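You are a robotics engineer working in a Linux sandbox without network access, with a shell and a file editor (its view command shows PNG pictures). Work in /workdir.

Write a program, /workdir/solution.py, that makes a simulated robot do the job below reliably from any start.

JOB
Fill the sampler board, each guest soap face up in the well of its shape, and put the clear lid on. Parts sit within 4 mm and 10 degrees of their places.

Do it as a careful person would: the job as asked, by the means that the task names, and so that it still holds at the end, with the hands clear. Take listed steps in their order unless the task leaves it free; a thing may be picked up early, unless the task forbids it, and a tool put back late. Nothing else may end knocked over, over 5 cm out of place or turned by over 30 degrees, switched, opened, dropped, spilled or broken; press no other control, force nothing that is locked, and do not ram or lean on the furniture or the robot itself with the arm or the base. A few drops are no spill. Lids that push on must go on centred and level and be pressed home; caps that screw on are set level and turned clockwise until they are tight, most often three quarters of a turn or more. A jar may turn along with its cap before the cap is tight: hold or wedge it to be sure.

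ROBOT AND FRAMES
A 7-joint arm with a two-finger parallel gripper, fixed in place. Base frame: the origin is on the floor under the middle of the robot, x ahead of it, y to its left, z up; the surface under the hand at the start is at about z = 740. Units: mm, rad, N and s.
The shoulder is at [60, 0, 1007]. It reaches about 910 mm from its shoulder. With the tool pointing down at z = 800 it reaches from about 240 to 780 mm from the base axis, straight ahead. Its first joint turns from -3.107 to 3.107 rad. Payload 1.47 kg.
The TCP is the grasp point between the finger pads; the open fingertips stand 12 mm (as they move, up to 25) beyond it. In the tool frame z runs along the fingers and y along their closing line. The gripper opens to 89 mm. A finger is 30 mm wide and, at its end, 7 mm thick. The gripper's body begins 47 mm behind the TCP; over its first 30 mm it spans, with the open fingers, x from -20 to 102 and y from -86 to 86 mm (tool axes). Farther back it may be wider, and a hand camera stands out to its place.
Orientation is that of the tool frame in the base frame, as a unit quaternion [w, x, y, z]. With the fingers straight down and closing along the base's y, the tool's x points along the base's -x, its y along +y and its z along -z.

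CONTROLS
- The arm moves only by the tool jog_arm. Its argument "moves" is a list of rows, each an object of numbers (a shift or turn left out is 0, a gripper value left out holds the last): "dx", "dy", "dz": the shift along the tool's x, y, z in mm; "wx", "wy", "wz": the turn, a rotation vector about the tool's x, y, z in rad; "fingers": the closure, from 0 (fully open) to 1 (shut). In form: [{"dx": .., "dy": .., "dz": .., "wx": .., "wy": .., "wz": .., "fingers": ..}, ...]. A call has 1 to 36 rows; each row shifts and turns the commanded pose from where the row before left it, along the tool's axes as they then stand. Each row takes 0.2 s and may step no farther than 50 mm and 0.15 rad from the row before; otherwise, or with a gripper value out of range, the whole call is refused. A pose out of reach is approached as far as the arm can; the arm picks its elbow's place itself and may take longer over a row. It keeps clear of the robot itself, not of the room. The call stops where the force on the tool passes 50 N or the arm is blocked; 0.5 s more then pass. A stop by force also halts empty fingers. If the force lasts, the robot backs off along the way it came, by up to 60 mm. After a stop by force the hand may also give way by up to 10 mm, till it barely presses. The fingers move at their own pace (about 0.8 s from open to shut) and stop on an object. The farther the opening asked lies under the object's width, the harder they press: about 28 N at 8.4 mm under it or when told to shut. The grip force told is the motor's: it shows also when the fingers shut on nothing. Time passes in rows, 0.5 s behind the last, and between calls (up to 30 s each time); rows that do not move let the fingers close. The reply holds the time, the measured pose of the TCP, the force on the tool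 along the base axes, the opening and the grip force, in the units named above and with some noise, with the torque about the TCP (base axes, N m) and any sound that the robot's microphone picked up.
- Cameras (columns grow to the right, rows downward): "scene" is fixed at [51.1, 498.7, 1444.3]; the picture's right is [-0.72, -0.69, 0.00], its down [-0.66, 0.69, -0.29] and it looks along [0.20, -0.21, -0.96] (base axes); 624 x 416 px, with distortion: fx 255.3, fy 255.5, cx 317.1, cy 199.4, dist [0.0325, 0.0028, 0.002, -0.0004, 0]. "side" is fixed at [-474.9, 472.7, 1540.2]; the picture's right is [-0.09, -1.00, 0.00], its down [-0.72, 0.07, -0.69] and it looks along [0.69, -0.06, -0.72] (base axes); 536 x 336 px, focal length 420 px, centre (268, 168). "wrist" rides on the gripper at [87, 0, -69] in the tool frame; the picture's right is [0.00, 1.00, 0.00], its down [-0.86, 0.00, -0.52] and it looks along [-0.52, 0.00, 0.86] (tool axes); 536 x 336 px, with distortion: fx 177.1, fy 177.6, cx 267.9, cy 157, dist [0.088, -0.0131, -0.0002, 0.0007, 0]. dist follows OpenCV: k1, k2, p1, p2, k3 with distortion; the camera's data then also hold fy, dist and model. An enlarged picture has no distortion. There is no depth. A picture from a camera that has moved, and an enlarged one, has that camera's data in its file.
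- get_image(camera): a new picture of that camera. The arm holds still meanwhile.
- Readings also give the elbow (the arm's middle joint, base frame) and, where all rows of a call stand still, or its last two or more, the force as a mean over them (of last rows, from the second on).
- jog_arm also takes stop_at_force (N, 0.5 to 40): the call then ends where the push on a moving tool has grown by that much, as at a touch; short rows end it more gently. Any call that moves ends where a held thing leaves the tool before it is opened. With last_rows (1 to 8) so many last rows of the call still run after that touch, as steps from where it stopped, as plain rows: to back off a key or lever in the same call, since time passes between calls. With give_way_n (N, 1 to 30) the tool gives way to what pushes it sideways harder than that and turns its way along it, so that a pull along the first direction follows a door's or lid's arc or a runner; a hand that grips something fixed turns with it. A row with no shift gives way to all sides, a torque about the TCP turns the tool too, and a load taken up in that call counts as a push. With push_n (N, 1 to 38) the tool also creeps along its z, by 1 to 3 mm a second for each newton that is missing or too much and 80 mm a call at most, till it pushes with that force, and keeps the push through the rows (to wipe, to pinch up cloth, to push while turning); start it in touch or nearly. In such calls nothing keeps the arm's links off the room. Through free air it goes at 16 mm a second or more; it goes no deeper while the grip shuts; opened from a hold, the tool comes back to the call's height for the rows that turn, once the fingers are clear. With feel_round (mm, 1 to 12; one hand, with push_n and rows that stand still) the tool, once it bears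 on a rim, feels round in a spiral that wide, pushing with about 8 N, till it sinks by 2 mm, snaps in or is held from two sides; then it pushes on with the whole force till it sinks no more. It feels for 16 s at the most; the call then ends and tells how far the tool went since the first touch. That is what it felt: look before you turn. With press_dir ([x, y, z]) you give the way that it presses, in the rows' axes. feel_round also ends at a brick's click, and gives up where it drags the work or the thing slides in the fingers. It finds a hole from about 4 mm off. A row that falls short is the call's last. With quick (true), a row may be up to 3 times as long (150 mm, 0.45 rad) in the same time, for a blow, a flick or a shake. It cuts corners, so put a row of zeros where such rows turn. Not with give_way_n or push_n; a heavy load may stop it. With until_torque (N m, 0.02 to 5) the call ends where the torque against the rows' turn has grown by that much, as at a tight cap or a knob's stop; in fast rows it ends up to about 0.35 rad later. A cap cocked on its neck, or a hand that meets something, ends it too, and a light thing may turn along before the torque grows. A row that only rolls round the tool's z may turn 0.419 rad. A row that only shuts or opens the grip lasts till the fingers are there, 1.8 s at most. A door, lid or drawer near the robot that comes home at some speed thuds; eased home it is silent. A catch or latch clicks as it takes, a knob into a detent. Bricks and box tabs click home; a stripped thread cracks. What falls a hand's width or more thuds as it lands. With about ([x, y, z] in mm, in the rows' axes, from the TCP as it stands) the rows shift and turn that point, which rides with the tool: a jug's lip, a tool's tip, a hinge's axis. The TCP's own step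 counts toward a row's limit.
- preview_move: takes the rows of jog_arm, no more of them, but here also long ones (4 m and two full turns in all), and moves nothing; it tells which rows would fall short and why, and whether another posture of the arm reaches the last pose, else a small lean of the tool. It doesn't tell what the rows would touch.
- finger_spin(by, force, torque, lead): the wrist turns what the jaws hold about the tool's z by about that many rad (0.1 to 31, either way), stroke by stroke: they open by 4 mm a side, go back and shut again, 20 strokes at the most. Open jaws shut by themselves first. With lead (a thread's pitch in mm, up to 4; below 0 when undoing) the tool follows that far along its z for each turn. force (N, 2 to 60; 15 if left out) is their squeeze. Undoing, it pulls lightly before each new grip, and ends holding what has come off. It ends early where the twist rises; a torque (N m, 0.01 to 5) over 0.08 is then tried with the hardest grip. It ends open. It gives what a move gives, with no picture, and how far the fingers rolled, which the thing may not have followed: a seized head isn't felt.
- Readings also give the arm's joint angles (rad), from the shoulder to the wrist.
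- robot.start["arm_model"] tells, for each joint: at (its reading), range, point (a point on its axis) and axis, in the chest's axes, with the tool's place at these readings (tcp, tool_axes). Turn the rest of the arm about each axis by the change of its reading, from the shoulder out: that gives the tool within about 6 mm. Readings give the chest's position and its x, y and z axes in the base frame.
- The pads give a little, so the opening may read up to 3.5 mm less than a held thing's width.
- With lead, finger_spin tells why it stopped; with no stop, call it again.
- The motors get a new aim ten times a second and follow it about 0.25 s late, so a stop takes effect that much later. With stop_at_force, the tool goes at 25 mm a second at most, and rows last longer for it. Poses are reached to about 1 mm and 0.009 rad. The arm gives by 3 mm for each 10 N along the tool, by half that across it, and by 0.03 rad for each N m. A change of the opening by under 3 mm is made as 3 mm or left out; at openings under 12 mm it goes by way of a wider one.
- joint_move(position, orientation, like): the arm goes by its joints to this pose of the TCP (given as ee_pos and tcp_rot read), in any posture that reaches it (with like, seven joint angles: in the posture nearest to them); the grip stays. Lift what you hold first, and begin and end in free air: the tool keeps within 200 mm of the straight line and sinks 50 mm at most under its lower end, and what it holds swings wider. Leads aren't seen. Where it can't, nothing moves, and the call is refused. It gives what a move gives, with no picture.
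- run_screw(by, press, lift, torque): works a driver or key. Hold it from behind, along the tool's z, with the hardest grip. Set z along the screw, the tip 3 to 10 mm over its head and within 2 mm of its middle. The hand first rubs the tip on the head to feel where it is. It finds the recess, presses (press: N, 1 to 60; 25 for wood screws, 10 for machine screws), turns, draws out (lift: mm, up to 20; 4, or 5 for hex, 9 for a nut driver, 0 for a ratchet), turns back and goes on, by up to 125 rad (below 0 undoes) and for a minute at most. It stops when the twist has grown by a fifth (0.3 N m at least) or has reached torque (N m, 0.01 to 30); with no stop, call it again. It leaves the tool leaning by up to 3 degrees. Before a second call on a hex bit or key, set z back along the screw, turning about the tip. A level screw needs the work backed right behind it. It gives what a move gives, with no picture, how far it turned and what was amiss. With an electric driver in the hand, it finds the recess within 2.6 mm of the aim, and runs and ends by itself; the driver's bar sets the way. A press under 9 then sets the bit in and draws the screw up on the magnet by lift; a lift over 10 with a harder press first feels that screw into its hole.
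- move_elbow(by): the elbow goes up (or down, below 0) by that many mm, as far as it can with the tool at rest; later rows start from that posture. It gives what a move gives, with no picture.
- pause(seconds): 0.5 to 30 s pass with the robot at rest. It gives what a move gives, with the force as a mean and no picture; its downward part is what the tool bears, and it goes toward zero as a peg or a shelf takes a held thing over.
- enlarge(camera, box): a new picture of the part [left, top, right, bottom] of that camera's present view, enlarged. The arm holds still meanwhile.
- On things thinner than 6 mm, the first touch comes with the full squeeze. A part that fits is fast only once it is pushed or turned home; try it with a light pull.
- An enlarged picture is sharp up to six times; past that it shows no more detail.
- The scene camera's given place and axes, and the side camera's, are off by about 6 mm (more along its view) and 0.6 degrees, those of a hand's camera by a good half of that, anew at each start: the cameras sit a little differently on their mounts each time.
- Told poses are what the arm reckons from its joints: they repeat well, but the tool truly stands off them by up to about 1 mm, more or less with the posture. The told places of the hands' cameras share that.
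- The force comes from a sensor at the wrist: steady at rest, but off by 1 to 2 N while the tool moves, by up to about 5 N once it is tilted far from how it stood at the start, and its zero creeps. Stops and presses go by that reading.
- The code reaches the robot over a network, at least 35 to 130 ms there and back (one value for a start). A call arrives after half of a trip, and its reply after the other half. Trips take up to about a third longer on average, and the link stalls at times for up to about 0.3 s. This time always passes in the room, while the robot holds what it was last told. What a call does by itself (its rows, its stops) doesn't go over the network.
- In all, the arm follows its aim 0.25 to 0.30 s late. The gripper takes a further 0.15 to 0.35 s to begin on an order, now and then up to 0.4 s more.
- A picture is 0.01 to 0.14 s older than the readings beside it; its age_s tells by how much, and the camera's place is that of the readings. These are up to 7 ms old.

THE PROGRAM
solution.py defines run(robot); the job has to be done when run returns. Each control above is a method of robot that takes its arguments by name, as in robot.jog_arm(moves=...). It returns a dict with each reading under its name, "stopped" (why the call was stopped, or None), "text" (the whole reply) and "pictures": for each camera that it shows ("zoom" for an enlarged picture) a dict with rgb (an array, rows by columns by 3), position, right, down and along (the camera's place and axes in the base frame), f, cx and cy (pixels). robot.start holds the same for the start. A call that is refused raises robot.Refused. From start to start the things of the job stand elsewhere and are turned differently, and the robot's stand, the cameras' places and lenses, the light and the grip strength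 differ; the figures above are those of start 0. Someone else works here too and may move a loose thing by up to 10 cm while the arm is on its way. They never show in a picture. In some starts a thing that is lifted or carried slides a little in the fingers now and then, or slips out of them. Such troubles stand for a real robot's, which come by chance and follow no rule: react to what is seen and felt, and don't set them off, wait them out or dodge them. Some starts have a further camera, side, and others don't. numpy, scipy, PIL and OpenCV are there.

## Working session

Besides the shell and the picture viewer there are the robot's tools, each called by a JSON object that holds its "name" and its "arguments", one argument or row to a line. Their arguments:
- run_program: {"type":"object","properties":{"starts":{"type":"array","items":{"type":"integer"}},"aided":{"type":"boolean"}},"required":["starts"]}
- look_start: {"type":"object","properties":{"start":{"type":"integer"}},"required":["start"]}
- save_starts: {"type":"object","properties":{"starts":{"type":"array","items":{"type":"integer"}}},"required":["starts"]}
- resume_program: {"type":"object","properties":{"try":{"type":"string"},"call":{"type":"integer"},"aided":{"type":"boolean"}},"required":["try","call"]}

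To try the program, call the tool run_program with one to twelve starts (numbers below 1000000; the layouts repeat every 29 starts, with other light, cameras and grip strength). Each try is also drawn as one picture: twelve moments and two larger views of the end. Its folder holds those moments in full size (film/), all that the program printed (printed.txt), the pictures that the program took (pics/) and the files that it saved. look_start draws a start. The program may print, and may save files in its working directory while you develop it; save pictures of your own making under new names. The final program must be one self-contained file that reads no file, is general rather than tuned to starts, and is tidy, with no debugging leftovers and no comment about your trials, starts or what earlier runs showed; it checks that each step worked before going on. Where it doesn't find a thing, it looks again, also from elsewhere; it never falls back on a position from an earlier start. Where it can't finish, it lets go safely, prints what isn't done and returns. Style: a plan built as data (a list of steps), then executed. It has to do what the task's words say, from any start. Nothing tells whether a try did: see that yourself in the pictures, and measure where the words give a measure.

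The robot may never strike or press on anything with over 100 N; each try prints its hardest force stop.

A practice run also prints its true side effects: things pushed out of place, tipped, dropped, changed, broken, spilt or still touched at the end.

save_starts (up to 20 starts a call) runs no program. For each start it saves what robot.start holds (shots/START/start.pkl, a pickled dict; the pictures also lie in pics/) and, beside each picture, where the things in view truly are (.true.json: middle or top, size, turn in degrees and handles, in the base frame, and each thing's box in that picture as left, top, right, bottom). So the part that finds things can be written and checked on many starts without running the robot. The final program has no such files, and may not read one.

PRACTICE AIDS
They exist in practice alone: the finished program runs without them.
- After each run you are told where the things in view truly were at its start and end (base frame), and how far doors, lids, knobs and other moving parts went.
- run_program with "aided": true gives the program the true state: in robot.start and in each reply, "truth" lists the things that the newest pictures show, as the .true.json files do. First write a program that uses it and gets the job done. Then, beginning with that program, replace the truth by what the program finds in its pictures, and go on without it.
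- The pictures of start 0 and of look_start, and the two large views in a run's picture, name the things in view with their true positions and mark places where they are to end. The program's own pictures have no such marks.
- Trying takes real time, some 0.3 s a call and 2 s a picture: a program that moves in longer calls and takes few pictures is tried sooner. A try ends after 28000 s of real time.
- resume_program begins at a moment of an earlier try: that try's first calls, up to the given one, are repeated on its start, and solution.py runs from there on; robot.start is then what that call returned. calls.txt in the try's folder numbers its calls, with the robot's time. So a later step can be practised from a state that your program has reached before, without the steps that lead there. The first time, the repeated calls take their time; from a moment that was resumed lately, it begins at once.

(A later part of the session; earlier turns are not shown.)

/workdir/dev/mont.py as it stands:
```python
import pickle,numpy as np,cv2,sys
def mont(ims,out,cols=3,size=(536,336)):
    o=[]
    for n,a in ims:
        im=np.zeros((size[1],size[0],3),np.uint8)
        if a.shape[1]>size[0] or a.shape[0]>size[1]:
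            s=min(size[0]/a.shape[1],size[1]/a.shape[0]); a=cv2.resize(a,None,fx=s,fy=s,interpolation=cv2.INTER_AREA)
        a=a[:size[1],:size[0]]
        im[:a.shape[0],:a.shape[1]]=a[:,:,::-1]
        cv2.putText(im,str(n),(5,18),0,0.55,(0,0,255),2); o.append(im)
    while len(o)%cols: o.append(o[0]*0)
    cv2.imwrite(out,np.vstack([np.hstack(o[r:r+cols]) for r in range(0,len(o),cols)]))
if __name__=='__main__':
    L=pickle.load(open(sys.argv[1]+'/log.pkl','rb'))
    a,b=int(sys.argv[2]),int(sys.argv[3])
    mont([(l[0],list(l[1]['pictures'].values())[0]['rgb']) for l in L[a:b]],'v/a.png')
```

```bash
cd /workdir; head -30 runs/006_start13/printed.txt; python3 dev/mont.py runs/006_start13 0 9; cp v/a.png v/b.png; python3 dev/mont.py runs/006_start13 14 23; cp v/a.png v/c.png;  python3 dev/mont.py runs/006_start13 53 65
```

```text
[0.543 0.064 0.981] [3.998 0.088 3.936] [ 0.344 -0.236 -0.283  2.279 -0.07   1.089  0.054] 384 0.0
[ 1.431 -0.332 -0.015] [-1.445  1.384  0.613] [ 0.405 -0.061 -0.449  2.253 -0.035  0.944 -1.639] 390 1.66
[1.043 0.591 0.681] [ 1.171 -4.317 -1.177] [ 0.445 -0.031 -0.424  2.077 -0.016  1.089 -2.714] 435 2.73
[1.234 0.335 0.985] [-1.509  4.209  3.23 ] [ 0.342 -0.056 -0.199  2.251 -0.016  0.949  1.676] 390 -1.66
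[0.937 0.435 1.061] [-4.276  1.32  -0.98 ] [ 0.183  0.021 -0.344  2.278  0.003  0.845  1.363] 385 -1.36
[1.224 0.072 1.222] [ 1.736 -0.356  1.412] [ 0.037  0.068 -0.293  2.197  0.466  1.054 -2.14 ] 400 1.69
[1.414 0.713 0.836] [-1.167 -2.88  -2.534] [ 0.384  0.058  0.     2.159 -0.377  1.077 -1.023] 411 1.38
[1.232 0.373 1.383] [-1.612 -0.97  -1.344] [ 0.236  0.555 -0.264  1.37   0.12   1.532 -0.077] 573 0.0
[1.17  0.217 1.222] [-0.35  -6.963 -1.293] [ 0.243 -0.559 -0.215  2.758 -0.223  0.534  0.164] 251 0.0
[1.454 0.308 1.2  ] [-1.323 -1.499 -0.502] [ 0.599 -0.401 -0.75   2.665 -0.379  0.813 -1.539] 274 1.83
[1.408 0.788 1.   ] [-2.823 -0.165 -0.632] [ 0.723 -0.169 -0.829  2.494 -0.183  0.77  -1.653] 326 1.8
[1.176 0.943 1.2  ] [-1.334 -1.49   2.722] [ 0.757  0.08  -0.846  2.302  0.084  0.785 -1.831] 378 1.77
[1.022 0.681 1.2  ] [-1.338 -1.487 -0.992] [ 0.668  0.297 -0.775  2.086  0.272  0.859 -1.937] 431 1.75
[0.784 0.508 1.   ] [-1.341 -1.485  2.788] [ 0.581  0.489 -0.726  1.843  0.389  0.956 -1.99 ] 485 1.73
[0.748 0.407 1.1  ] [-2.906 -2.748  2.225] [ 0.51  -0.435 -0.841  2.658 -0.443  0.829 -1.491] 276 1.83
[1.184 0.575 1.3  ] [-4.268 -1.334 -2.135] [ 0.684 -0.188 -0.942  2.489 -0.223  0.773 -1.618] 327 1.8
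[1.031 0.905 1.6  ] [-1.431 -1.397 -4.564] [ 0.749  0.099 -0.972  2.299  0.113  0.787 -1.843] 379 1.77
[1.149 0.516 1.6  ] [-1.424 -1.405 -3.857] [ 0.658  0.34  -0.894  2.077  0.344  0.873 -1.986] 432 1.75
[1.255 1.116 1.5  ] [-1.418 -1.411 -3.805] [ 0.527  0.517 -0.789  1.834  0.436  0.97  -2.011] 486 1.73
[0.74  1.349 0.945] [ 0.777 -1.843 -3.119] [ 1.716  1.066 -1.997  2.822  1.018  1.22   1.229] 207 -1.99
[1.668 1.142 0.445] [-5.167 -2.302 -3.865] [ 2.885  0.67  -2.368  2.889  0.599  0.864 -2.426] 203 1.99
[ 0.918 -0.092  1.345] [-3.702 -2.509 -3.667] [ 0.618  0.956 -1.093  1.499  0.878  1.223  0.422] 544 -0.89
[2.13  0.027 0.845] [-1.252 -5.517 -0.039] [ 0.794  0.757 -0.75   1.539  0.564  1.065 -1.22 ] 542 0.89
[1.012 0.515 1.2  ] [-0.556 -5.972 -2.543] [ 0.871  0.62  -1.204  1.972  0.684  1.031 -0.464] 451 -0.0
[1.58  0.104 0.504] [-4.872  4.037 -6.055] [ 0.457  0.801 -0.764  1.501  0.592  1.086 -1.545] 546 1.22
[0.581 0.143 0.704] [-1.353 -1.473 -4.506] [ 0.489  1.021 -1.141  1.48   0.951  1.258  0.721] 546 -1.22
[ 1.04   1.852 -0.4  ] [-3.292 -5.403 -3.022] [ 0.279 -0.995 -0.785  2.936 -0.712  1.141  0.574] 188 0.0
[ 0.79   1.916 -0.296] [-2.646  0.999 -8.464] [ 0.998 -0.712 -1.319  2.627 -0.892  0.956 -0.466] 271 1.15
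[ 0.625  1.675 -0.096] [ 1.027 -4.353 -3.908] [ 0.386 -0.375 -1.033  2.677 -0.49   0.723  1.52 ] 271 -1.15
[1.089 2.428 0.2  ] [ 1.746 -3.598 -5.791] [ 0.127 -1.274 -1.087  2.808 -1.023  1.438 -1.068] 211 1.91
```

View /workdir/v/b.png

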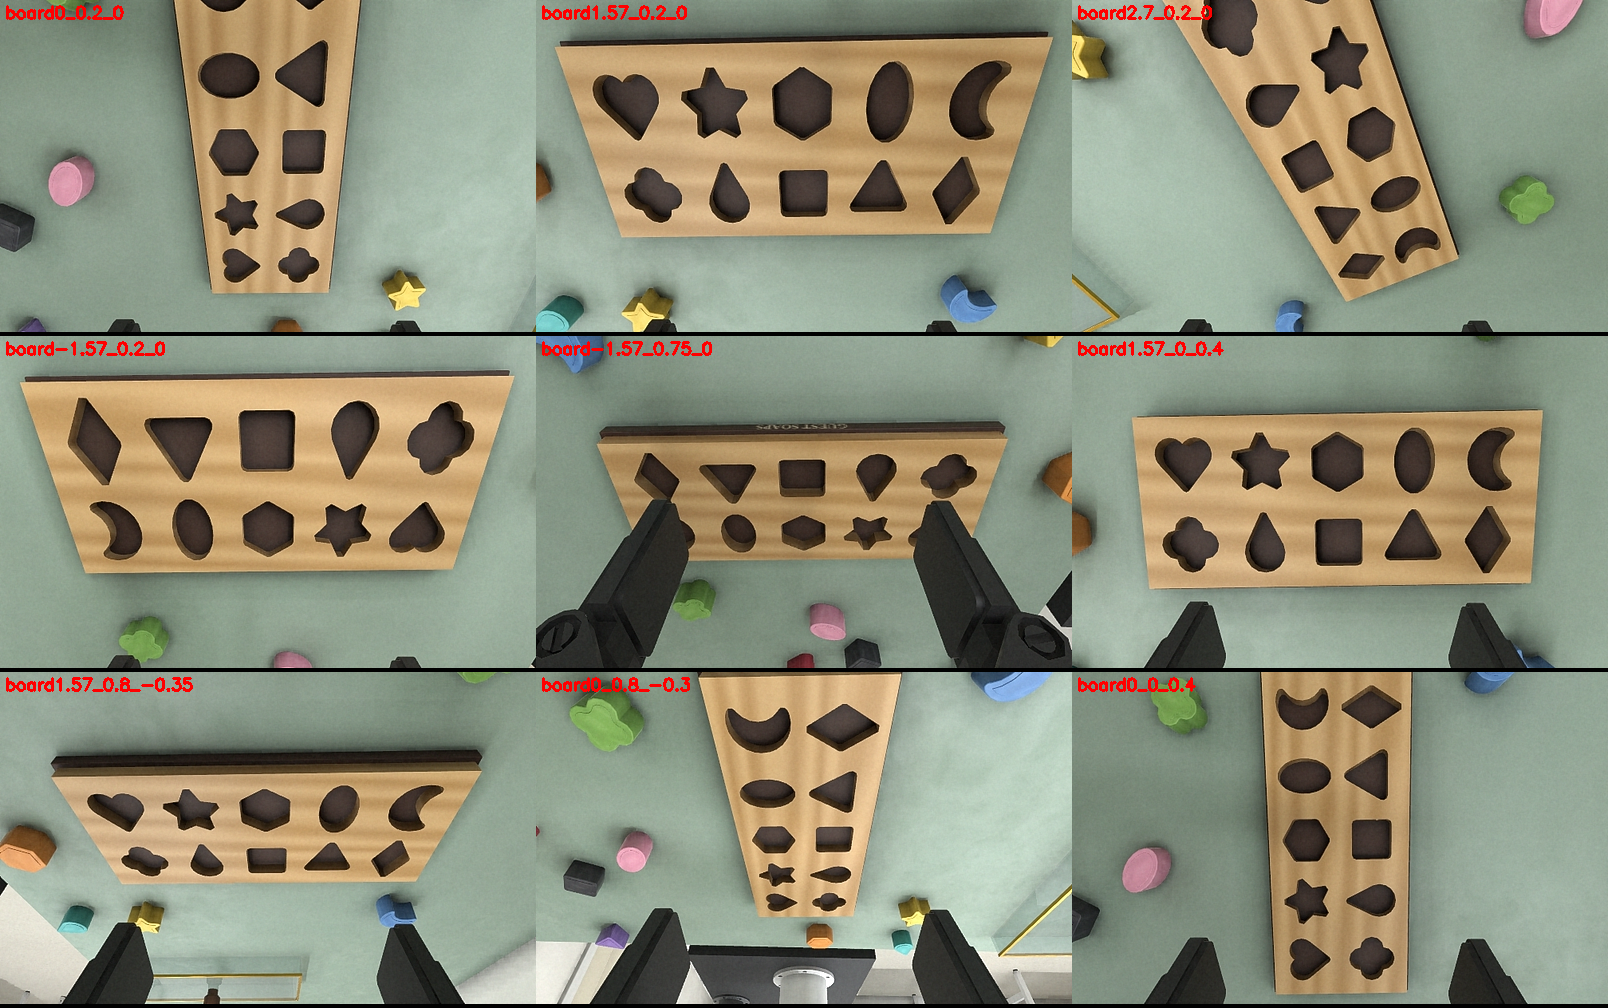

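View /workdir/v/c.png

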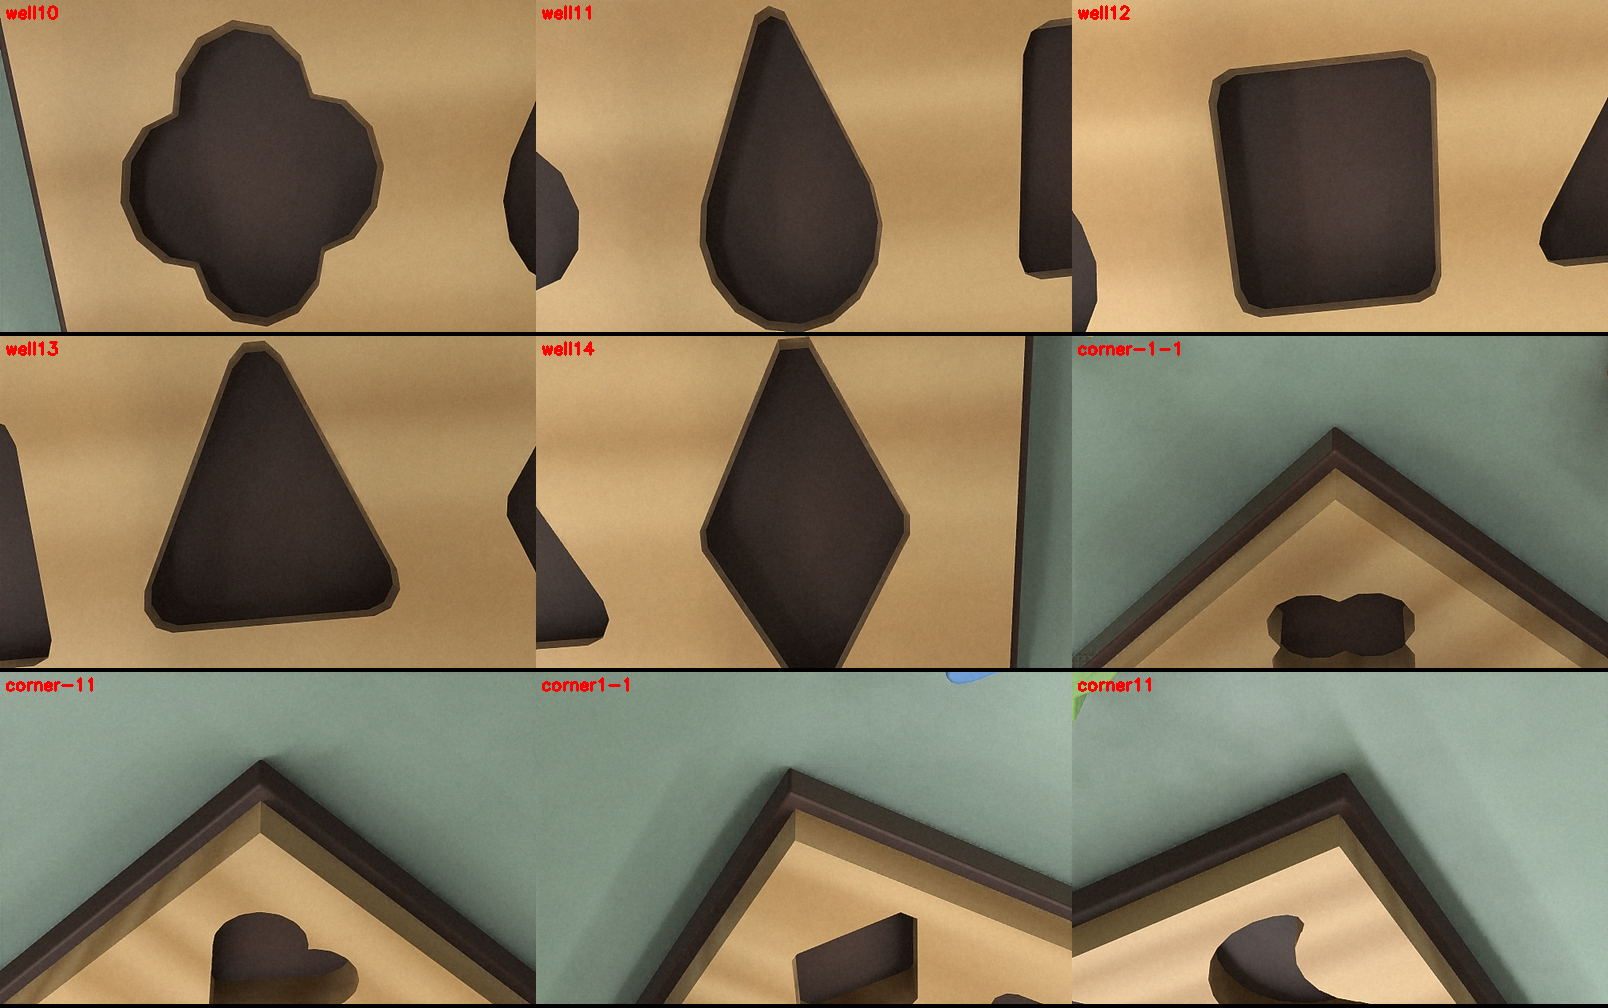

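View /workdir/v/a.png

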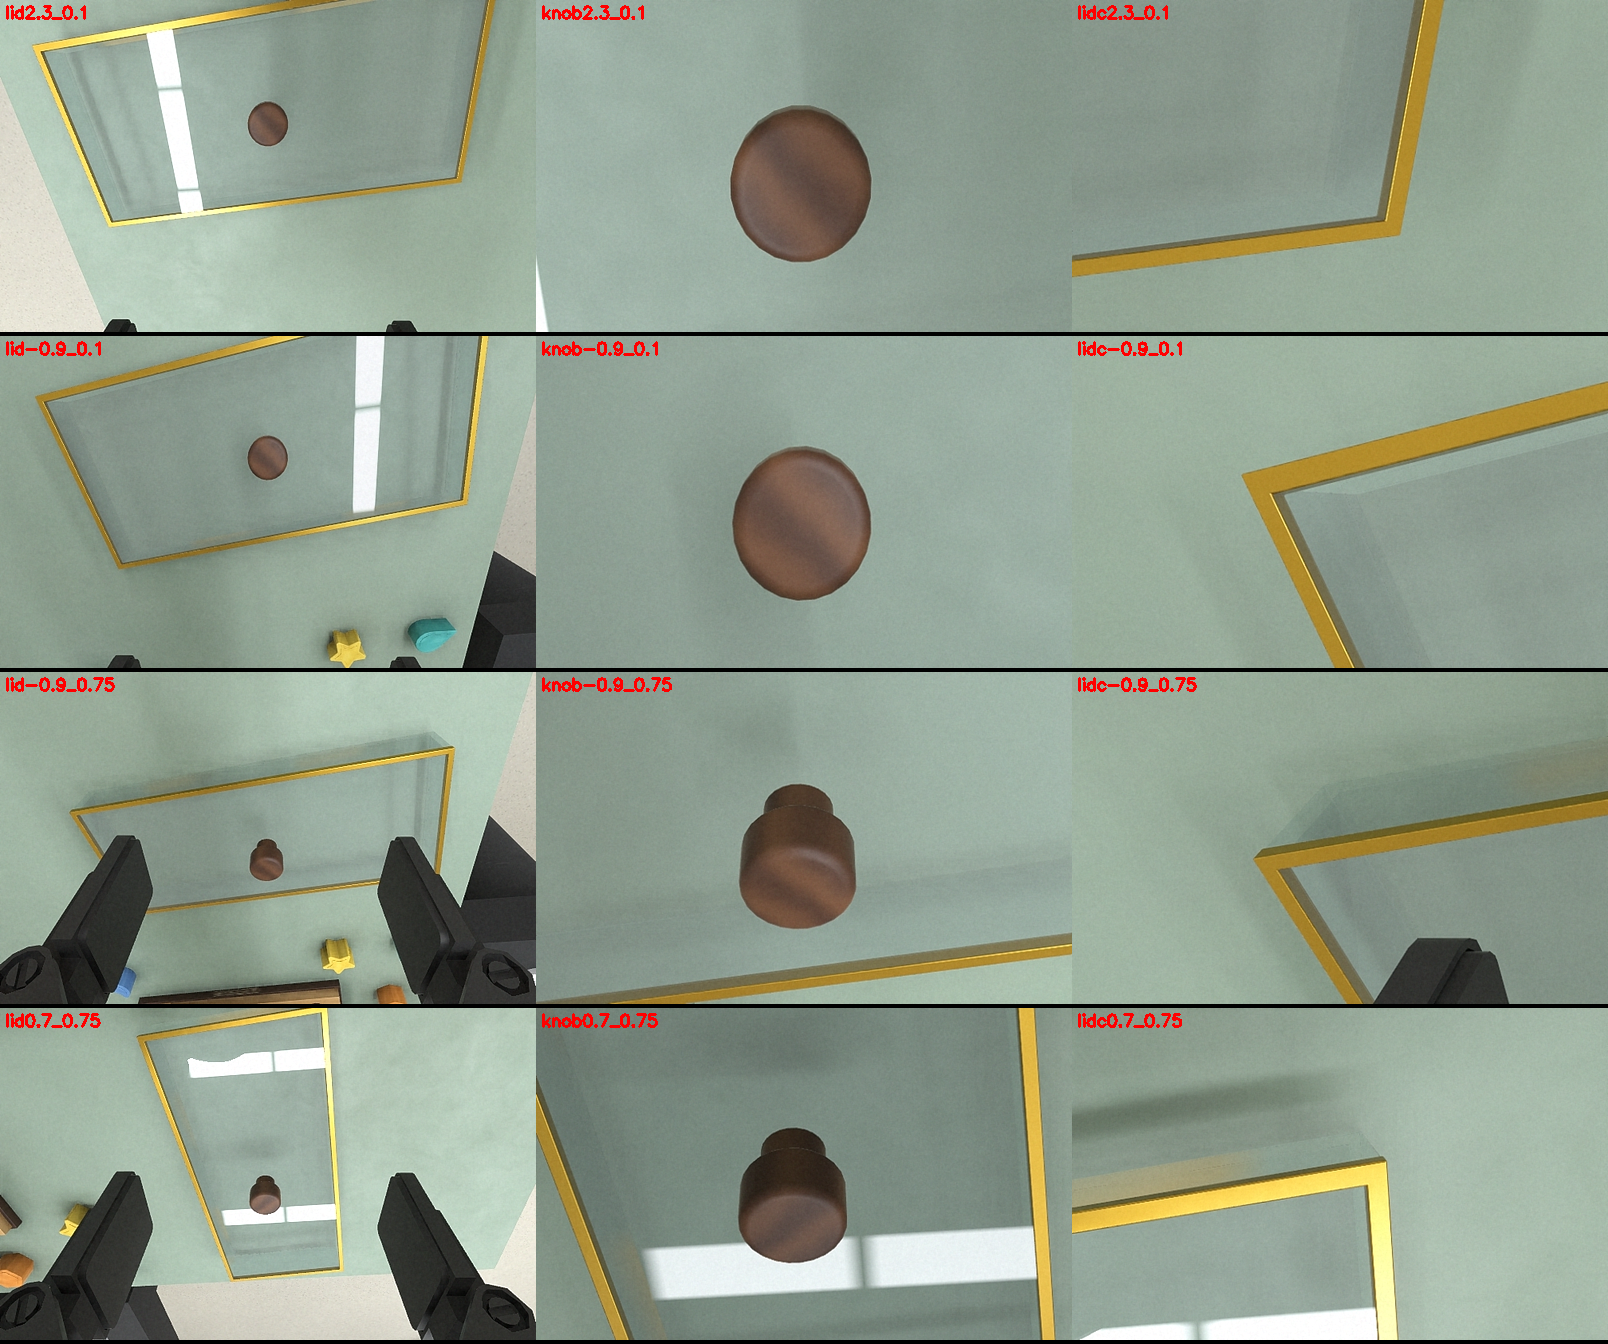

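```bash
cd /workdir; cat > dev/geo.py <<'E'
import pickle,numpy as np,cv2
from scipy.spatial.transform import Rotation as Rot
from scipy.optimize import least_squares
from scipy import ndimage as ndi
np.set_printoptions(precision=3,suppress=True,linewidth=200)
def rot(q): return Rot.from_quat([q[1],q[2],q[3],q[0]]).as_matrix()
def rv(v): return Rot.from_rotvec(v).as_matrix()
def rz(a): return rv([0,0,a])
class Cam:
    def __init__(s,p,he=np.zeros(6),ex=np.zeros(6)):
        s.rgb=p['rgb']; s.f=p['f']; s.cx=p['cx']; s.cy=p['cy']
        R=np.array([p['right'],p['down'],p['along']]).T; u,_,vt=np.linalg.svd(R); R=u@vt
        s.p=np.array(p['position'])+R@he[:3]+ex[:3]; s.R=rv(ex[3:6])@R@rv(he[3:6])
        if len(he)>6: s.f=s.f*(1+he[6])
    def proj(s,X):
        q=(X-s.p)@s.R; return q[...,:2]/q[...,2:]*s.f+[s.cx,s.cy]
    def plane(s,uv,z):
        d=np.c_[(uv-[s.cx,s.cy])/s.f,np.ones(len(uv))]@s.R.T
        return s.p+d*((z-s.p[2])/d[:,2])[:,None]
    def rect(s,c,R,half,res):
        gx=np.arange(-half[0],half[0]+1e-6,res); gy=np.arange(half[1],-half[1]-1e-6,-res)
        G=np.stack(np.meshgrid(gx,gy),-1); X=c+G@R[:,:2].T
        uv=s.proj(X).astype(np.float32)
        return cv2.remap(s.rgb,uv[...,0],uv[...,1],cv2.INTER_CUBIC)
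def load(run):
    return [(n,list(r['pictures'].values())[0],rd) for n,r,rd in pickle.load(open(run+'/log.pkl','rb'))]
def cen(P):
    x,y=P[:,0],P[:,1]; x1,y1=np.roll(x,-1),np.roll(y,-1); c=x*y1-x1*y; A=c.sum()/2
    return np.array([((x+x1)*c).sum(),((y+y1)*c).sum()])/(6*A),abs(A)
def subpix(g,C,r=2.5):
    S=ndi.gaussian_filter1d(C.astype(float),1.5,axis=0,mode='wrap'); t=np.roll(S,-1,0)-np.roll(S,1,0); n=np.c_[t[:,1],-t[:,0]]; n/=np.linalg.norm(n,axis=1)[:,None]
    if ((S-S.mean(0))*n).sum()<0: n=-n
    ts=np.arange(-r,r+.01,.25); Q=S[:,None]+n[:,None]*ts[None,:,None]
    v=ndi.map_coordinates(g,[Q[...,1],Q[...,0]],order=3)
    d=np.maximum(np.diff(v,axis=1),0); d=np.maximum(d-0.5*d.max(1,keepdims=True),0)+1e-9
    return S+n*((d*(ts[1:]-.125)).sum(1)/d.sum(1))[:,None]
E
cat > dev/ba.py <<'E'
from geo import *
L=load('../runs/006_start13')
for n,p,rd in L[:65:4]:
    c=Cam(p); R=rot(rd['tcp_rot']); print(R.T@(c.p-rd['ee_pos']),R.T@c.R[:,2],R.T@c.R[:,0])
b0=np.array([491,19,761.]); Rb=rz(np.radians(4))
W=np.array([[(i-2)*56,y] for y in (29,-29) for i in range(5)])
obs=[]
for k,(n,p,rd) in enumerate(L[:19]):
    c=Cam(p); g=p['rgb'][...,0].astype(float)
    G=cv2.GaussianBlur(g,(0,0),.6)
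    bg=cv2.morphologyEx(G,cv2.MORPH_CLOSE,np.ones((81,81) if k<9 else (301,301),np.uint8))
    m=(G<(0.72 if k<9 else .62)*bg).astype(np.uint8)
    for C in cv2.findContours(m,cv2.RETR_LIST,cv2.CHAIN_APPROX_NONE)[0]:
        C=C[:,0]
        if len(C)<40 or C.min()<3 or C[:,0].max()>532 or C[:,1].max()>328: continue
        X=(c.plane(C,761)-b0)@Rb; ce,A=cen(X[:,:2]); j=np.linalg.norm(W-ce,axis=1).argmin()
        if np.linalg.norm(W[j]-ce)<12 and 700<A<1500: obs.append((k,j,subpix(g,C),A))
print(len(obs))
def res(x,ret=False):
    he=x[:7]; z=x[7]; Wc=x[8:28].reshape(10,2); A=x[28:38]; ex=x[38:].reshape(-1,6)
    r=[]
    cams=[Cam(L[k][1],he,ex[k]) for k in range(19)]
    for k,j,C,_ in obs:
        X=(cams[k].plane(C,z)-b0)@Rb; ce,a=cen(X[:,:2])
        r.append(np.r_[(ce-Wc[j])/.15,(np.sqrt(a)-A[j])/.3])
    if ret: return np.array(r)
    return np.r_[np.ravel(r),(ex/[.4,.4,.4,.0007,.0007,.0007]).ravel(),he[6]/.01]
x=np.r_[np.zeros(7),761,W.ravel(),np.ones(10)*33,np.zeros(19*6)]
s=least_squares(res,x,loss='soft_l1',x_scale='jac',max_nfev=15); x=s.x
print('he',x[:3],x[3:7]*1000,'z',x[7]); print(x[8:28].reshape(10,2)); print(x[38:].reshape(-1,6)*[1,1,1,1e3,1e3,1e3]); print(np.median(np.abs(res(x,True)),0)*[.15,.15,.3])
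pickle.dump(x,open('ba.pkl','wb'))
E
cd dev; time python3 ba.py
```

```text
[ 87.398  -0.086 -69.792] [-0.517 -0.001  0.856] [-0.001  1.     0.   ]
[ 86.804  -0.501 -69.636] [-0.518 -0.     0.856] [0.    1.    0.001]
[ 87.295  -0.277 -68.982] [-0.518  0.001  0.855] [ 0.001  1.    -0.001]
[ 86.424   0.54  -69.628] [-0.517  0.     0.856] [-0.  1. -0.]
[ 86.847   0.441 -69.721] [-0.517  0.     0.856] [-0.  1. -0.]
[ 86.132   0.25  -69.747] [-0.518  0.     0.856] [-0.  1. -0.]
[ 86.956   0.356 -69.937] [-0.516 -0.001  0.857] [-0.     1.     0.001]
[ 86.633  -0.88  -69.553] [-0.517  0.001  0.856] [ 0.001  1.    -0.001]
[ 86.9     0.633 -69.724] [-0.517  0.     0.856] [0.001 1.    0.001]
[ 86.416   0.494 -69.822] [-0.517  0.     0.856] [-0.  1. -0.]
[ 87.129  -0.444 -69.417] [-0.519 -0.001  0.855] [-0.     1.     0.001]
[ 87.207   0.372 -69.9  ] [-0.516 -0.001  0.856] [0.    1.    0.001]
[ 86.491   0.6   -69.571] [-0.517 -0.     0.856] [-0.  1.  0.]
[ 87.152  -0.019 -69.5  ] [-0.517 -0.001  0.856] [-0.001  1.     0.001]
[ 86.571  -0.477 -69.64 ] [-0.518 -0.001  0.856] [-0.     1.     0.001]
[ 86.398  -0.255 -70.042] [-0.516 -0.     0.856] [0. 1. 0.]
[ 87.04   -0.27  -69.313] [-0.517  0.     0.856] [0.001 1.    0.   ]
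89
he [ 0.131 -0.596 -0.137] [ 2.219  0.625 -1.975  0.253] z 761.6804284234025
[[-112.261   34.271]
 [ -55.897   30.026]
 [   0.492   29.671]
 [  56.869   29.301]
 [ 111.857   28.588]
 [-112.886  -28.505]
 [ -56.492  -31.65 ]
 [  -0.058  -29.616]
 [  56.367  -30.134]
 [ 112.784  -30.544]]
[[ 0.3   -0.503 -0.938 -1.142 -0.693  1.379]
 [-0.192  0.962 -0.184  1.521  0.652  0.169]
 [-1.938  0.715 -1.766  1.532  2.786  0.607]
 [-1.42  -0.891 -0.147 -1.852  0.936  0.404]
 [-3.052 -0.046 -0.187 -0.375  2.419  1.555]
 [-0.058  0.589 -0.094  1.415  0.2    0.244]
 [-0.108  0.282 -0.544  0.689  0.866  0.17 ]
 [-0.129 -0.31  -0.796 -0.679 -1.169  0.928]
 [ 0.037 -0.583 -0.382 -1.607 -0.09   0.341]
 [ 0.759  0.32  -0.015  0.395 -0.316 -0.012]
 [ 0.131  1.192 -0.012  0.441 -0.137 -0.003]
 [-0.31   1.164 -0.043  0.432  0.12  -0.003]
 [ 0.    -0.    -0.     0.     0.    -0.   ]
 [ 0.     0.     0.    -0.    -0.    -0.   ]
 [ 0.762  1.403 -0.051  0.505 -0.319 -0.002]
 [ 0.    -0.    -0.    -0.     0.    -0.   ]
 [-0.159  1.178 -0.037  0.449  0.263 -0.012]
 [-0.784  1.209 -0.016  0.448  0.324 -0.008]
 [ 0.     0.     0.     0.     0.     0.   ]]
[0.085 0.108 0.058]/workdir/dev/geo.py:29: RuntimeWarning: divide by zero encountered in divide
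  return np.array([((x+x1)*c).sum(),((y+y1)*c).sum()])/(6*A),abs(A)

real	0m9.143s
user	0m10.052s
sys	0m0.125s
```

```bash
cd /workdir/dev; cat > ba.py <<'E'
from geo import *
L=load('../runs/006_start13')
for n,p,rd in L[53:62]: print(n,p['position'],p['along'],rd['ee_pos'],p['f'],p['cx'],p['cy'],p['rgb'].shape)
b0=np.array([491,19,761.]); Rb=rz(np.radians(4))
W=np.array([[(i-2)*56,y] for y in (29,-29) for i in range(5)])
obs=[]
for k,(n,p,rd) in enumerate(L[:9]):
    c=Cam(p); g=p['rgb'][...,0].astype(float)
    G=cv2.GaussianBlur(g,(0,0),.6)
    bg=cv2.morphologyEx(G,cv2.MORPH_CLOSE,np.ones((81,81),np.uint8))
    m=(G<.72*bg).astype(np.uint8)
    for C in cv2.findContours(m,cv2.RETR_LIST,cv2.CHAIN_APPROX_NONE)[0]:
        C=C[:,0]
        if len(C)<40 or C.min()<3 or C[:,0].max()>532 or C[:,1].max()>328: continue
        X=(c.plane(C,761)-b0)@Rb; ce,A=cen(X[:,:2]); j=np.linalg.norm(W-ce,axis=1).argmin()
        if np.linalg.norm(W[j]-ce)<12 and 700<A<1500: obs.append((k,j,subpix(g,C),A))
for k in range(9):
    c=Cam(L[k][1]); o=[(j,*cen(((c.plane(C,761)-b0)@Rb)[:,:2])) for kk,j,C,_ in obs if kk==k]
    print(L[k][0],sorted((j,*np.round(ce-W[j],1).tolist(),round(np.sqrt(a),1).item()) for j,ce,a in [(int(a),b,c) for a,b,c in o]))
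def res(x,ret=False):
    he=x[:7]; z=x[7]; Wc=x[8:28].reshape(10,2); A=x[28:38]; ex=x[38:].reshape(-1,6)
    r=[]
    cams=[Cam(L[k][1],he,ex[k]) for k in range(9)]
    for k,j,C,_ in obs:
        X=(cams[k].plane(C,z)-b0)@Rb; ce,a=cen(X[:,:2])
        r.append(np.r_[(ce-Wc[j])/.15,(np.sqrt(a)-A[j])/.3])
    if ret: return np.array(r)
    r=np.ravel(r); r=np.sign(r)*np.sqrt(2*np.sqrt(1+r*r)-2)
    return np.r_[r,(ex/[.4,.4,.4,.0007,.0007,.0007]).ravel(),he[6]/.01]
x=np.r_[np.zeros(7),761,W.ravel(),np.ones(10)*33,np.zeros(9*6)]
s=least_squares(res,x,x_scale='jac',max_nfev=60); x=s.x
print(s.status,s.cost,'he',x[:3],x[3:7]*1000,'z',x[7]); print(x[8:28].reshape(10,2)); print(x[38:].reshape(-1,6)*[1,1,1,1e3,1e3,1e3]); print(np.median(np.abs(res(x,True)),0)*[.15,.15,.3])
pickle.dump(x,open('ba.pkl','wb'))
E
time python3 ba.py
```

```text
lid2.3_0.1 [ 412.1 -329.4 1027.7] [-0.032 -0.512 -0.858] [406.5, -415.5, 958.0] 311.0 264.4 260.3 (332, 536, 3)
knob2.3_0.1 [ 412.1 -329.3 1027.7] [-0.032 -0.512 -0.858] [406.5, -415.5, 958.0] 1081.4 252.7 658.7 (332, 536, 3)
lidc2.3_0.1 [ 412.1 -329.3 1027.7] [-0.032 -0.513 -0.858] [406.5, -415.5, 958.0] 1067.9 -348.3 502.5 (332, 536, 3)
lid-0.9_0.1 [ 410.1 -381.4 1030.4] [ 0.064  0.51  -0.858] [420.1, -295.7, 960.4] 311.0 268.2 260.3 (332, 536, 3)
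knob-0.9_0.1 [ 410.1 -381.4 1030.5] [ 0.064  0.51  -0.858] [420.1, -295.7, 960.4] 1069.6 267.4 664.6 (332, 536, 3)
lidc-0.9_0.1 [ 410.1 -381.4 1030.5] [ 0.064  0.51  -0.858] [420.1, -295.7, 960.4] 1091.9 988.2 840.6 (332, 536, 3)
lid-0.9_0.75 [ 390.  -545.2  977.1] [ 0.063  0.509 -0.858] [400.3, -459.7, 906.8] 309.0 268.2 104.9 (332, 536, 3)
knob-0.9_0.75 [ 390.1 -545.2  977.2] [ 0.063  0.509 -0.858] [400.3, -459.7, 906.8] 1061.9 267.4 -100.0 (332, 536, 3)
lidc-0.9_0.75 [ 390.1 -545.2  977.3] [ 0.063  0.509 -0.858] [400.3, -459.7, 906.8] 1064.8 866.3 65.4 (332, 536, 3)
board0_0.2_0 [(0, -3.3, 6.6, 33.2), (1, -2.3, 2.7, 32.0), (2, -1.4, 2.0, 35.6), (3, -0.7, 1.2, 33.1), (5, -4.1, 1.6, 34.7), (6, -3.0, -1.6, 30.9), (7, -2.1, 0.3, 35.9), (8, -1.3, -0.4, 32.4)]
board1.57_0.2_0 [(0, -0.4, 2.7, 33.0), (1, 0.0, -1.1, 31.9), (2, 0.6, -1.8, 35.6), (3, 1.3, -2.4, 33.4), (4, 0.6, -3.0, 32.9), (5, -1.3, -2.1, 34.5), (6, -0.8, -5.3, 30.9), (7, -0.1, -3.5, 35.8), (8, 0.7, -4.3, 32.4), (9, 1.6, -4.8, 32.6)]
board2.7_0.2_0 [(1, 2.9, -0.7, 31.8), (2, 3.8, -1.4, 35.7), (3, 4.7, -1.9, 33.5), (4, 4.4, -2.5, 32.9), (6, 2.3, -4.9, 30.8), (7, 3.1, -3.1, 35.9), (8, 4.1, -3.9, 32.5), (9, 5.3, -4.6, 32.6)]
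board-1.57_0.2_0 [(0, 1.0, 7.9, 33.2), (1, 1.8, 4.1, 32.0), (2, 2.4, 3.5, 35.6), (3, 3.2, 2.8, 33.5), (4, 2.4, 2.2, 32.8), (5, 0.5, 3.0, 34.6), (6, 1.1, -0.2, 30.8), (7, 1.8, 1.7, 35.6), (8, 2.4, 1.1, 32.4), (9, 2.9, 0.5, 32.4)]
board-1.57_0.75_0 [(1, 2.2, 4.3, 32.2), (2, 3.3, 3.7, 35.9), (3, 4.4, 3.0, 33.7), (5, 0.7, 2.6, 34.8), (6, 1.6, -0.7, 30.9), (7, 2.6, 1.4, 35.8), (8, 3.5, 0.6, 32.6)]
board1.57_0_0.4 [(0, -0.5, 3.2, 33.0), (1, -0.2, -0.5, 31.8), (2, 0.3, -1.2, 35.5), (3, 0.9, -1.9, 33.3), (4, -0.0, -2.5, 32.7), (5, -1.5, -1.5, 34.5), (6, -1.0, -4.6, 30.8), (7, -0.4, -2.9, 35.7), (8, 0.3, -3.4, 32.4), (9, 1.0, -4.1, 32.5)]
board1.57_0.8_-0.35 [(0, -1.2, 2.5, 33.2), (1, -0.6, -1.5, 32.1), (2, 0.3, -2.3, 35.9), (3, 1.4, -3.1, 33.8), (4, 1.2, -3.9, 33.1), (5, -2.2, -2.9, 34.6), (6, -1.4, -6.4, 31.0), (7, -0.4, -4.7, 36.0), (8, 0.8, -5.7, 32.7), (9, 2.3, -6.7, 32.9)]
board0_0.8_-0.3 [(0, -6.2, 6.7, 33.3), (1, -4.5, 2.8, 32.2), (2, -2.7, 2.2, 35.8), (3, -1.5, 1.6, 33.7), (4, -1.7, 0.9, 33.0), (5, -7.2, 1.1, 34.9), (6, -5.4, -2.1, 31.1), (7, -3.7, -0.1, 36.0), (8, -2.2, -0.6, 32.7), (9, -0.8, -1.1, 32.7)]
board0_0_0.4 [(0, -2.0, 6.7, 33.1), (1, -1.2, 2.9, 31.8), (2, -0.6, 2.2, 35.5), (3, 0.1, 1.5, 33.3), (4, -1.0, 0.9, 32.6), (5, -2.7, 1.9, 34.6), (6, -1.9, -1.3, 30.8), (7, -1.3, 0.6, 35.6), (8, -0.7, 0.0, 32.3), (9, -0.2, -0.6, 32.3)]
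2 10.831160372184586 he [ 1.013  0.117 -2.785] [ 6.68   1.506 -6.169  0.7  ] z 762.1421983969998
[[-112.421   33.651]
 [ -55.6     30.2  ]
 [   1.299   29.898]
 [  58.261   29.611]
 [ 113.742   29.355]
 [-112.765  -29.41 ]
 [ -55.929  -32.26 ]
 [   0.964  -30.015]
 [  57.941  -30.344]
 [ 114.932  -30.632]]
[[-0.014 -0.229  0.013 -0.213 -0.082  0.316]
 [-0.024 -0.021  0.076 -0.044  0.079  0.034]
 [-0.008  0.046 -0.113  0.071  0.049  0.014]
 [-0.039 -0.046  0.151 -0.053  0.031 -0.168]
 [ 0.024  0.177 -0.149 -0.021  0.37  -0.375]
 [-0.021  0.109 -0.071  0.098  0.183 -0.123]
 [-0.135 -0.14   0.151 -0.312  0.543  0.339]
 [ 0.245  0.274 -0.094  0.144  0.014 -0.242]
 [-0.028 -0.169  0.036 -0.145 -0.038 -0.02 ]]
[0.022 0.025 0.051]/workdir/dev/geo.py:29: RuntimeWarning: divide by zero encountered in divide
  return np.array([((x+x1)*c).sum(),((y+y1)*c).sum()])/(6*A),abs(A)

real	0m4.569s
user	0m5.635s
sys	0m0.072s
```

```bash
cd /workdir/dev; cat > t.py <<'E'
from geo import *
L=load('../runs/006_start13')
b=np.array([491,19,761.]); Rb=rz(np.radians(4))
k=9
for j,y in enumerate((29,-29)):
    for i in range(5):
        X=b+Rb@[(i-2)*56,y,170]; n,p,rd=L[k]; k+=1; c=Cam(p); R=rot(rd['tcp_rot'])
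        print(n,c.p-X, (c.p-R@[86.8,0,-69.7])-rd['ee_pos'])
D=[];A=[]
for n,p,rd in L:
    c=Cam(p); R=rot(rd['tcp_rot']); D.append(R.T@(c.p-rd['ee_pos'])); A.append((R.T@c.R))
D=np.array(D); print(D.mean(0),D.std(0)); M=Rot.from_matrix(A); print(np.round(M.mean().as_matrix(),5).tolist(), (M*M.mean().inv()).as_rotvec().std(0)*1000)
E=[]
for n,p,rd in L:
    c=Cam(p); R=c.R@M.mean().as_matrix().T; E.append(c.p-R@D.mean(0)-rd['ee_pos'])
E=np.array(E); print(E.std(0)); 
for e,(n,p,rd) in list(zip(E,L))[:24]: print(n,e,rd['ee_pos'])
L=load('../runs/005_start13')
for n,p,rd in L:
    c=Cam(p); R=c.R@M.mean().as_matrix().T; print(n,c.p-R@D.mean(0),rd['ee_pos'])
E
python3 t.py
```

```text
well00 [1.95  0.583 1.1  ] [ 0.582 -0.02   0.03 ]
well01 [1.787 0.777 0.8  ] [ 0.359 -0.413  0.045]
well02 [1.223 1.071 1.1  ] [ 0.408 -0.137  0.03 ]
well03 [1.559 0.664 1.   ] [ 0.577 -0.318 -0.071]
well04 [0.996 0.658 0.9  ] [ 0.577 -0.118  0.029]
well10 [0.904 0.642 0.9  ] [ 0.529 -0.177  0.039]
well11 [2.141 1.136 1.   ] [0.856 0.071 0.066]
well12 [1.777 1.229 1.5  ] [0.442 0.035 0.021]
well13 [1.613 0.823 1.2  ] [ 0.224  0.013 -0.278]
well14 [1.95  1.417 1.2  ] [ 0.461  0.004 -0.178]
[ 86.792   0.058 -69.673] [0.327 0.418 0.21 ]
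[[4e-05, -0.85594, -0.51707], [1.0, 6e-05, -2e-05], [5e-05, -0.51707, 0.85594]] [0.808 0.836 0.798]
[0.162 0.19  0.187]
board0_0.2_0 [0.583 0.301 0.132] [460.6, 17.7, 966.7]
board1.57_0.2_0 [0.335 0.215 0.008] [494.2, -22.2, 916.7]
board2.7_0.2_0 [ 0.629 -0.133 -0.073] [520.6, 7.6, 966.4]
board-1.57_0.2_0 [ 0.522  0.042 -0.052] [490.4, 60.2, 917.7]
board-1.57_0.75_0 [0.573 0.052 0.01 ] [496.0, -71.1, 882.6]
board1.57_0_0.4 [ 0.335  0.148 -0.03 ] [494.5, -33.5, 894.3]
board1.57_0.8_-0.35 [ 0.398 -0.242  0.051] [488.9, 100.9, 907.2]
board0_0.8_-0.3 [0.345 0.132 0.453] [604.0, 24.3, 930.4]
board0_0_0.4 [ 0.583  0.225 -0.36 ] [439.6, 16.9, 944.3]
well00 [ 0.486 -0.096  0.146] [389.5, -45.5, 862.5]
well01 [ 0.383 -0.366  0.027] [444.6, -41.2, 862.3]
well02 [ 0.362 -0.124  0.044] [499.7, -37.2, 862.5]
well03 [ 0.505 -0.32  -0.041] [555.0, -33.6, 862.5]
well04 [ 0.505 -0.115  0.053] [610.3, -29.9, 862.3]
well10 [ 0.479 -0.207  0.117] [377.2, -103.8, 862.4]
well11 [0.752 0.14  0.022] [435.1, -99.8, 862.6]
well12 [0.377 0.011 0.09 ] [492.0, -95.6, 862.9]
well13 [ 0.242 -0.022 -0.197] [548.9, -92.1, 862.9]
well14 [ 0.512 -0.019 -0.112] [605.6, -87.6, 862.8]
corner-1-1 [0.656 0.138 0.155] [311.8, -90.1, 840.9]
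corner-11 [ 0.643 -0.333  0.128] [301.8, 107.7, 840.4]
corner1-1 [ 0.224  0.352 -0.096] [670.2, -79.1, 841.3]
corner11 [ 0.477 -0.104  0.002] [658.0, 140.0, 840.8]
moon [0.355 0.313 0.038] [566.9, -94.5, 865.5]
a [640.988 250.545 850.498] [640.2, 250.2, 849.8]
f0.0 [640.679 249.859 790.087] [640.0, 249.7, 790.1]
f0.2 [640.81  249.788 790.151] [640.3, 249.8, 790.3]
f0.4 [640.489 249.848 789.399] [639.8, 249.9, 789.5]
f0.5 [640.807 250.197 789.698] [640.2, 250.1, 789.9]
f0.6 [640.801 250.39  790.139] [640.5, 250.5, 790.0]
f0.7 [640.311 250.244 789.751] [639.9, 250.2, 789.9]
f0.8 [641.226 250.001 790.17 ] [640.7, 250.0, 790.1]
f1.0 [640.623 250.027 790.565] [640.0, 250.0, 790.8]
```

```bash
cd /workdir/dev; cat > ex.py <<'E'
from geo import *
from scipy.spatial import cKDTree
L=load('../runs/006_start13'); x=pickle.load(open('ba.pkl','rb')); he=x[:7]; zb=x[7]; EX=x[38:].reshape(-1,6)
b0=np.array([491,19,zb]); Rb=rz(np.radians(4))
def edge(c,P,N,z,r=2.5,sign=-1,ch=0):
    ts=np.arange(-r,r+.01,.05); Q=P[:,None]+N[:,None]*ts[None,:,None]
    uv=c.proj(b0*[1,1,0]+np.concatenate([Q,np.full(Q.shape[:2]+(1,),z)],-1)@Rb.T)
    ok=(uv>3).all((1,2))&(uv[...,0]<532).all(1)&(uv[...,1]<328).all(1)
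    v=ndi.map_coordinates(c.rgb[...,ch].astype(float),[uv[...,1],uv[...,0]],order=3)
    d=np.maximum(sign*np.diff(v,axis=1),0); d=np.maximum(d-.6*d.max(1,keepdims=True),0)+1e-9
    return (P+N*((d*(ts[1:]-.025)).sum(1)/d.sum(1))[:,None])[ok]
for k in (1,3,5,0,8):
    c=Cam(L[k][1],he,EX[k]); o=[]
    for ax,s,h,l in((0,1,148,55),(0,-1,148,55),(1,1,63,135),(1,-1,63,135)):
        t=np.linspace(-l,l,60); P=np.zeros((60,2)); P[:,ax]=s*h; P[:,1-ax]=t; N=np.zeros((60,2)); N[:,ax]=s
        E=edge(c,P,N,zb,4)
        if len(E)>10: f=np.polyfit(E[:,1-ax],E[:,ax],1); o.append((round(f[1],2).item(),round(f[0]*1000,1).item()))
    print(L[k][0],o)
ims=[]
for k in range(19,23):
    c=Cam(L[k][1],he); sx,sy=[(-1,-1),(-1,1),(1,-1),(1,1)][k-19]
    ims.append(c.rect(b0+Rb@[sx*145,sy*60,0],Rb,(25,25),.125))
cv2.imwrite('../v/a.png',np.hstack(ims)[...,::-1])
E
python3 ex.py
```

```text
board1.57_0.2_0 [(150.33, 5.8), (-147.7, 4.9), (64.15, -4.5), (-64.19, -6.2)]
board-1.57_0.2_0 [(150.27, 7.3), (-147.72, 5.5), (64.13, -5.2), (-64.23, -5.2)]
board1.57_0_0.4 [(150.37, 5.2), (-147.68, 5.8), (64.02, -4.4), (-64.07, -5.9)]
board0_0.2_0 [(-147.78, 8.1), (64.06, -4.6), (-64.13, -6.1)]
board0_0_0.4 [(-147.86, 6.9), (64.03, -4.7), (-64.08, -5.4)]
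```

```bash
cd /workdir/dev; cat > ex.py <<'E'
from geo import *
import matplotlib; matplotlib.use('Agg'); import matplotlib.pyplot as plt
E
python3 ex.py; cat > ex.py <<'E'
from geo import *
L=load('../runs/006_start13'); x=pickle.load(open('ba.pkl','rb')); he=x[:7]; zb=x[7]; EX=x[38:].reshape(-1,6)
Rb=rz(np.radians(4)); b0=np.array([491,19,zb])+Rb@[1.3,-.03,0]; Rb=Rb@rz(-.0053)
Wc=((x[8:28].reshape(10,2)-[1.3,-.03])@rz(-.0053)[:2,:2]); print(Wc)
names='heart star hexagon oval moon clover drop square triangle diamond'.split()
def contour(g,thr,seed):
    m=(g<thr).astype(np.uint8); n,lab=cv2.connectedComponents(m); m=ndi.binary_fill_holes(lab==lab[seed]).astype(np.uint8)
    return max(cv2.findContours(m,cv2.RETR_EXTERNAL,cv2.CHAIN_APPROX_NONE)[0],key=len)[:,0]
wells={};ims=[]
for j,nm in enumerate(names):
    c=Cam(L[9+j][1],he); C0=np.array([(j%5-2)*57,30 if j<5 else -30,0.])
    im=c.rect(b0+Rb@C0,Rb,(30,30),.125); valid=im.sum(2)>0
    g=im[...,0].astype(float); G=cv2.GaussianBlur(g,(0,0),1); 
    bg=cv2.morphologyEx(np.where(valid,G,0),cv2.MORPH_CLOSE,np.ones((401,401),np.uint8))
    C=contour(G/np.maximum(bg,1)+~valid,.62,(240,215 if nm=='moon' else 240))
    S=subpix(g,C,4); P=np.c_[S[:,0]*.125-30,30-S[:,1]*.125]; ce,A=cen(P); P+=(Wc[j]-C0[:2]-ce)
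    wells[nm]=P; print(nm,'shift',Wc[j]-C0[:2]-ce,'bbox',P.min(0),P.max(0),np.ptp(P,axis=0),(P.min(0)+P.max(0))/2)
    im=im.copy(); cv2.polylines(im,[(S*16).astype(np.int32)],True,(255,0,0),1,cv2.LINE_AA,4); ims.append(im[::1,::1])
T=dict(heart=(480,319,99),star=(347,-139,-2),hexagon=(268,-15,3),oval=(454,201,-120),moon=(651,-111,64),clover=(602,167,-23),drop=(252,-151,115),square=(402,279,-26),triangle=(254,307,-111),diamond=(367,453,8))
D={n:p for n,p,_ in L}; soaps={}; im2=[]
for nm in names:
    c=Cam(D[nm],he); t=T[nm]
    im=c.rect(np.array([t[0],t[1],zb+1.5]),rz(np.radians(t[2])),(30,30),.125); valid=im.sum(2)>0
    f=np.log(im.astype(float)+8); f=cv2.GaussianBlur(f,(0,0),1)
    col=np.median(f[225:255,(190 if nm=='moon' else 225):(220 if nm=='moon' else 255)].reshape(-1,3),0); tab=np.median(f[valid][:9000],0)
    if nm not in('square','diamond'): f=f-f.mean(2,keepdims=True); col-=col.mean(); tab-=tab.mean()
    g=((f-col)@(tab-col))/((tab-col)@(tab-col)); g[~valid]=1
    C=contour(g,.35 if nm=='square' else .5,(240,205 if nm=='moon' else 240)); S=subpix(g,C,3); P=np.c_[S[:,0]*.125-30,30-S[:,1]*.125]
    soaps[nm]=P; print(nm,'soap',np.ptp(P,axis=0),(P.min(0)+P.max(0))/2)
    im=im.copy(); cv2.polylines(im,[(S*16).astype(np.int32)],True,(255,0,0),1,cv2.LINE_AA,4); im2.append(im)
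A=np.vstack([np.hstack(ims[:5]),np.hstack(ims[5:]),np.hstack(im2[:5]),np.hstack(im2[5:])])
cv2.imwrite('../v/a.png',cv2.resize(A[...,::-1],None,fx=.7,fy=.7,interpolation=cv2.INTER_AREA))
pickle.dump((wells,soaps),open('outl.pkl','wb'))
E
python3 ex.py
```

```text
[[-113.897   33.077]
 [ -57.059   29.928]
 [  -0.159   29.927]
 [  56.803   29.942]
 [ 112.285   29.98 ]
 [-113.907  -29.984]
 [ -57.058  -32.533]
 [  -0.177  -29.986]
 [  56.801  -30.013]
 [ 113.793  -29.999]]
heart shift [ 0.265 -0.118] bbox [-21.036 -20.241] [21.194 19.31 ] [42.23  39.551] [ 0.079 -0.465]
star shift [0.052 0.156] bbox [-21.859 -19.411] [21.738 22.124] [43.597 41.536] [-0.06   1.357]
hexagon shift [-0.033  0.113] bbox [-19.568 -21.688] [19.246 21.544] [38.814 43.233] [-0.161 -0.072]
oval shift [nan nan] bbox [nan nan] [nan nan] [nan nan] [nan nan]
moon shift [nan nan] bbox [nan nan] [nan nan] [nan nan] [nan nan]
clover shift [0.357 0.211] bbox [-21.741 -21.819] [21.912 21.879] [43.653 43.697] [0.085 0.03 ]
drop shift [nan nan] bbox [nan nan] [nan nan] [nan nan] [nan nan]
square shift [0.033 0.12 ] bbox [-18.403 -18.213] [18.056 18.249] [36.458 36.462] [-0.174  0.018]
triangle shift [0.006 0.127] bbox [-22.157 -14.729] [21.79  24.474] [43.947 39.203] [-0.184  4.873]
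diamond shift [nan nan] bbox [nan nan] [nan nan] [nan nan] [nan nan]
heart soap [40.146 37.318] [ 0.327 -1.148]
star soap [39.298 38.655] [ 1.482 -0.005]
hexagon soap [36.381 37.103] [1.107 1.251]
oval soap [28.009 45.037] [-0.448  1.062]
moon soap [31.759 43.3  ] [-0.125 -0.854]
clover soap [41.173 41.185] [ 0.782 -0.42 ]
drop soap [28.885 41.088] [-0.789 -2.398]
square soap [59.927 60.009] [0.033 0.006]
triangle soap [41.291 36.114] [-0.509  0.245]
diamond soap [32.803 49.712] [ 1.597 -0.246]Traceback (most recent call last):
  File "/workdir/dev/ex.py", line 2, in <module>
    import matplotlib; matplotlib.use('Agg'); import matplotlib.pyplot as plt
    ^^^^^^^^^^^^^^^^^
ModuleNotFoundError: No module named 'matplotlib'
/workdir/dev/geo.py:31: RuntimeWarning: invalid value encountered in divide
  S=ndi.gaussian_filter1d(C.astype(float),1.5,axis=0,mode='wrap'); t=np.roll(S,-1,0)-np.roll(S,1,0); n=np.c_[t[:,1],-t[:,0]]; n/=np.linalg.norm(n,axis=1)[:,None]
/workdir/dev/ex.py:18: RuntimeWarning: invalid value encountered in cast
  im=im.copy(); cv2.polylines(im,[(S*16).astype(np.int32)],True,(255,0,0),1,cv2.LINE_AA,4); ims.append(im[::1,::1])
```

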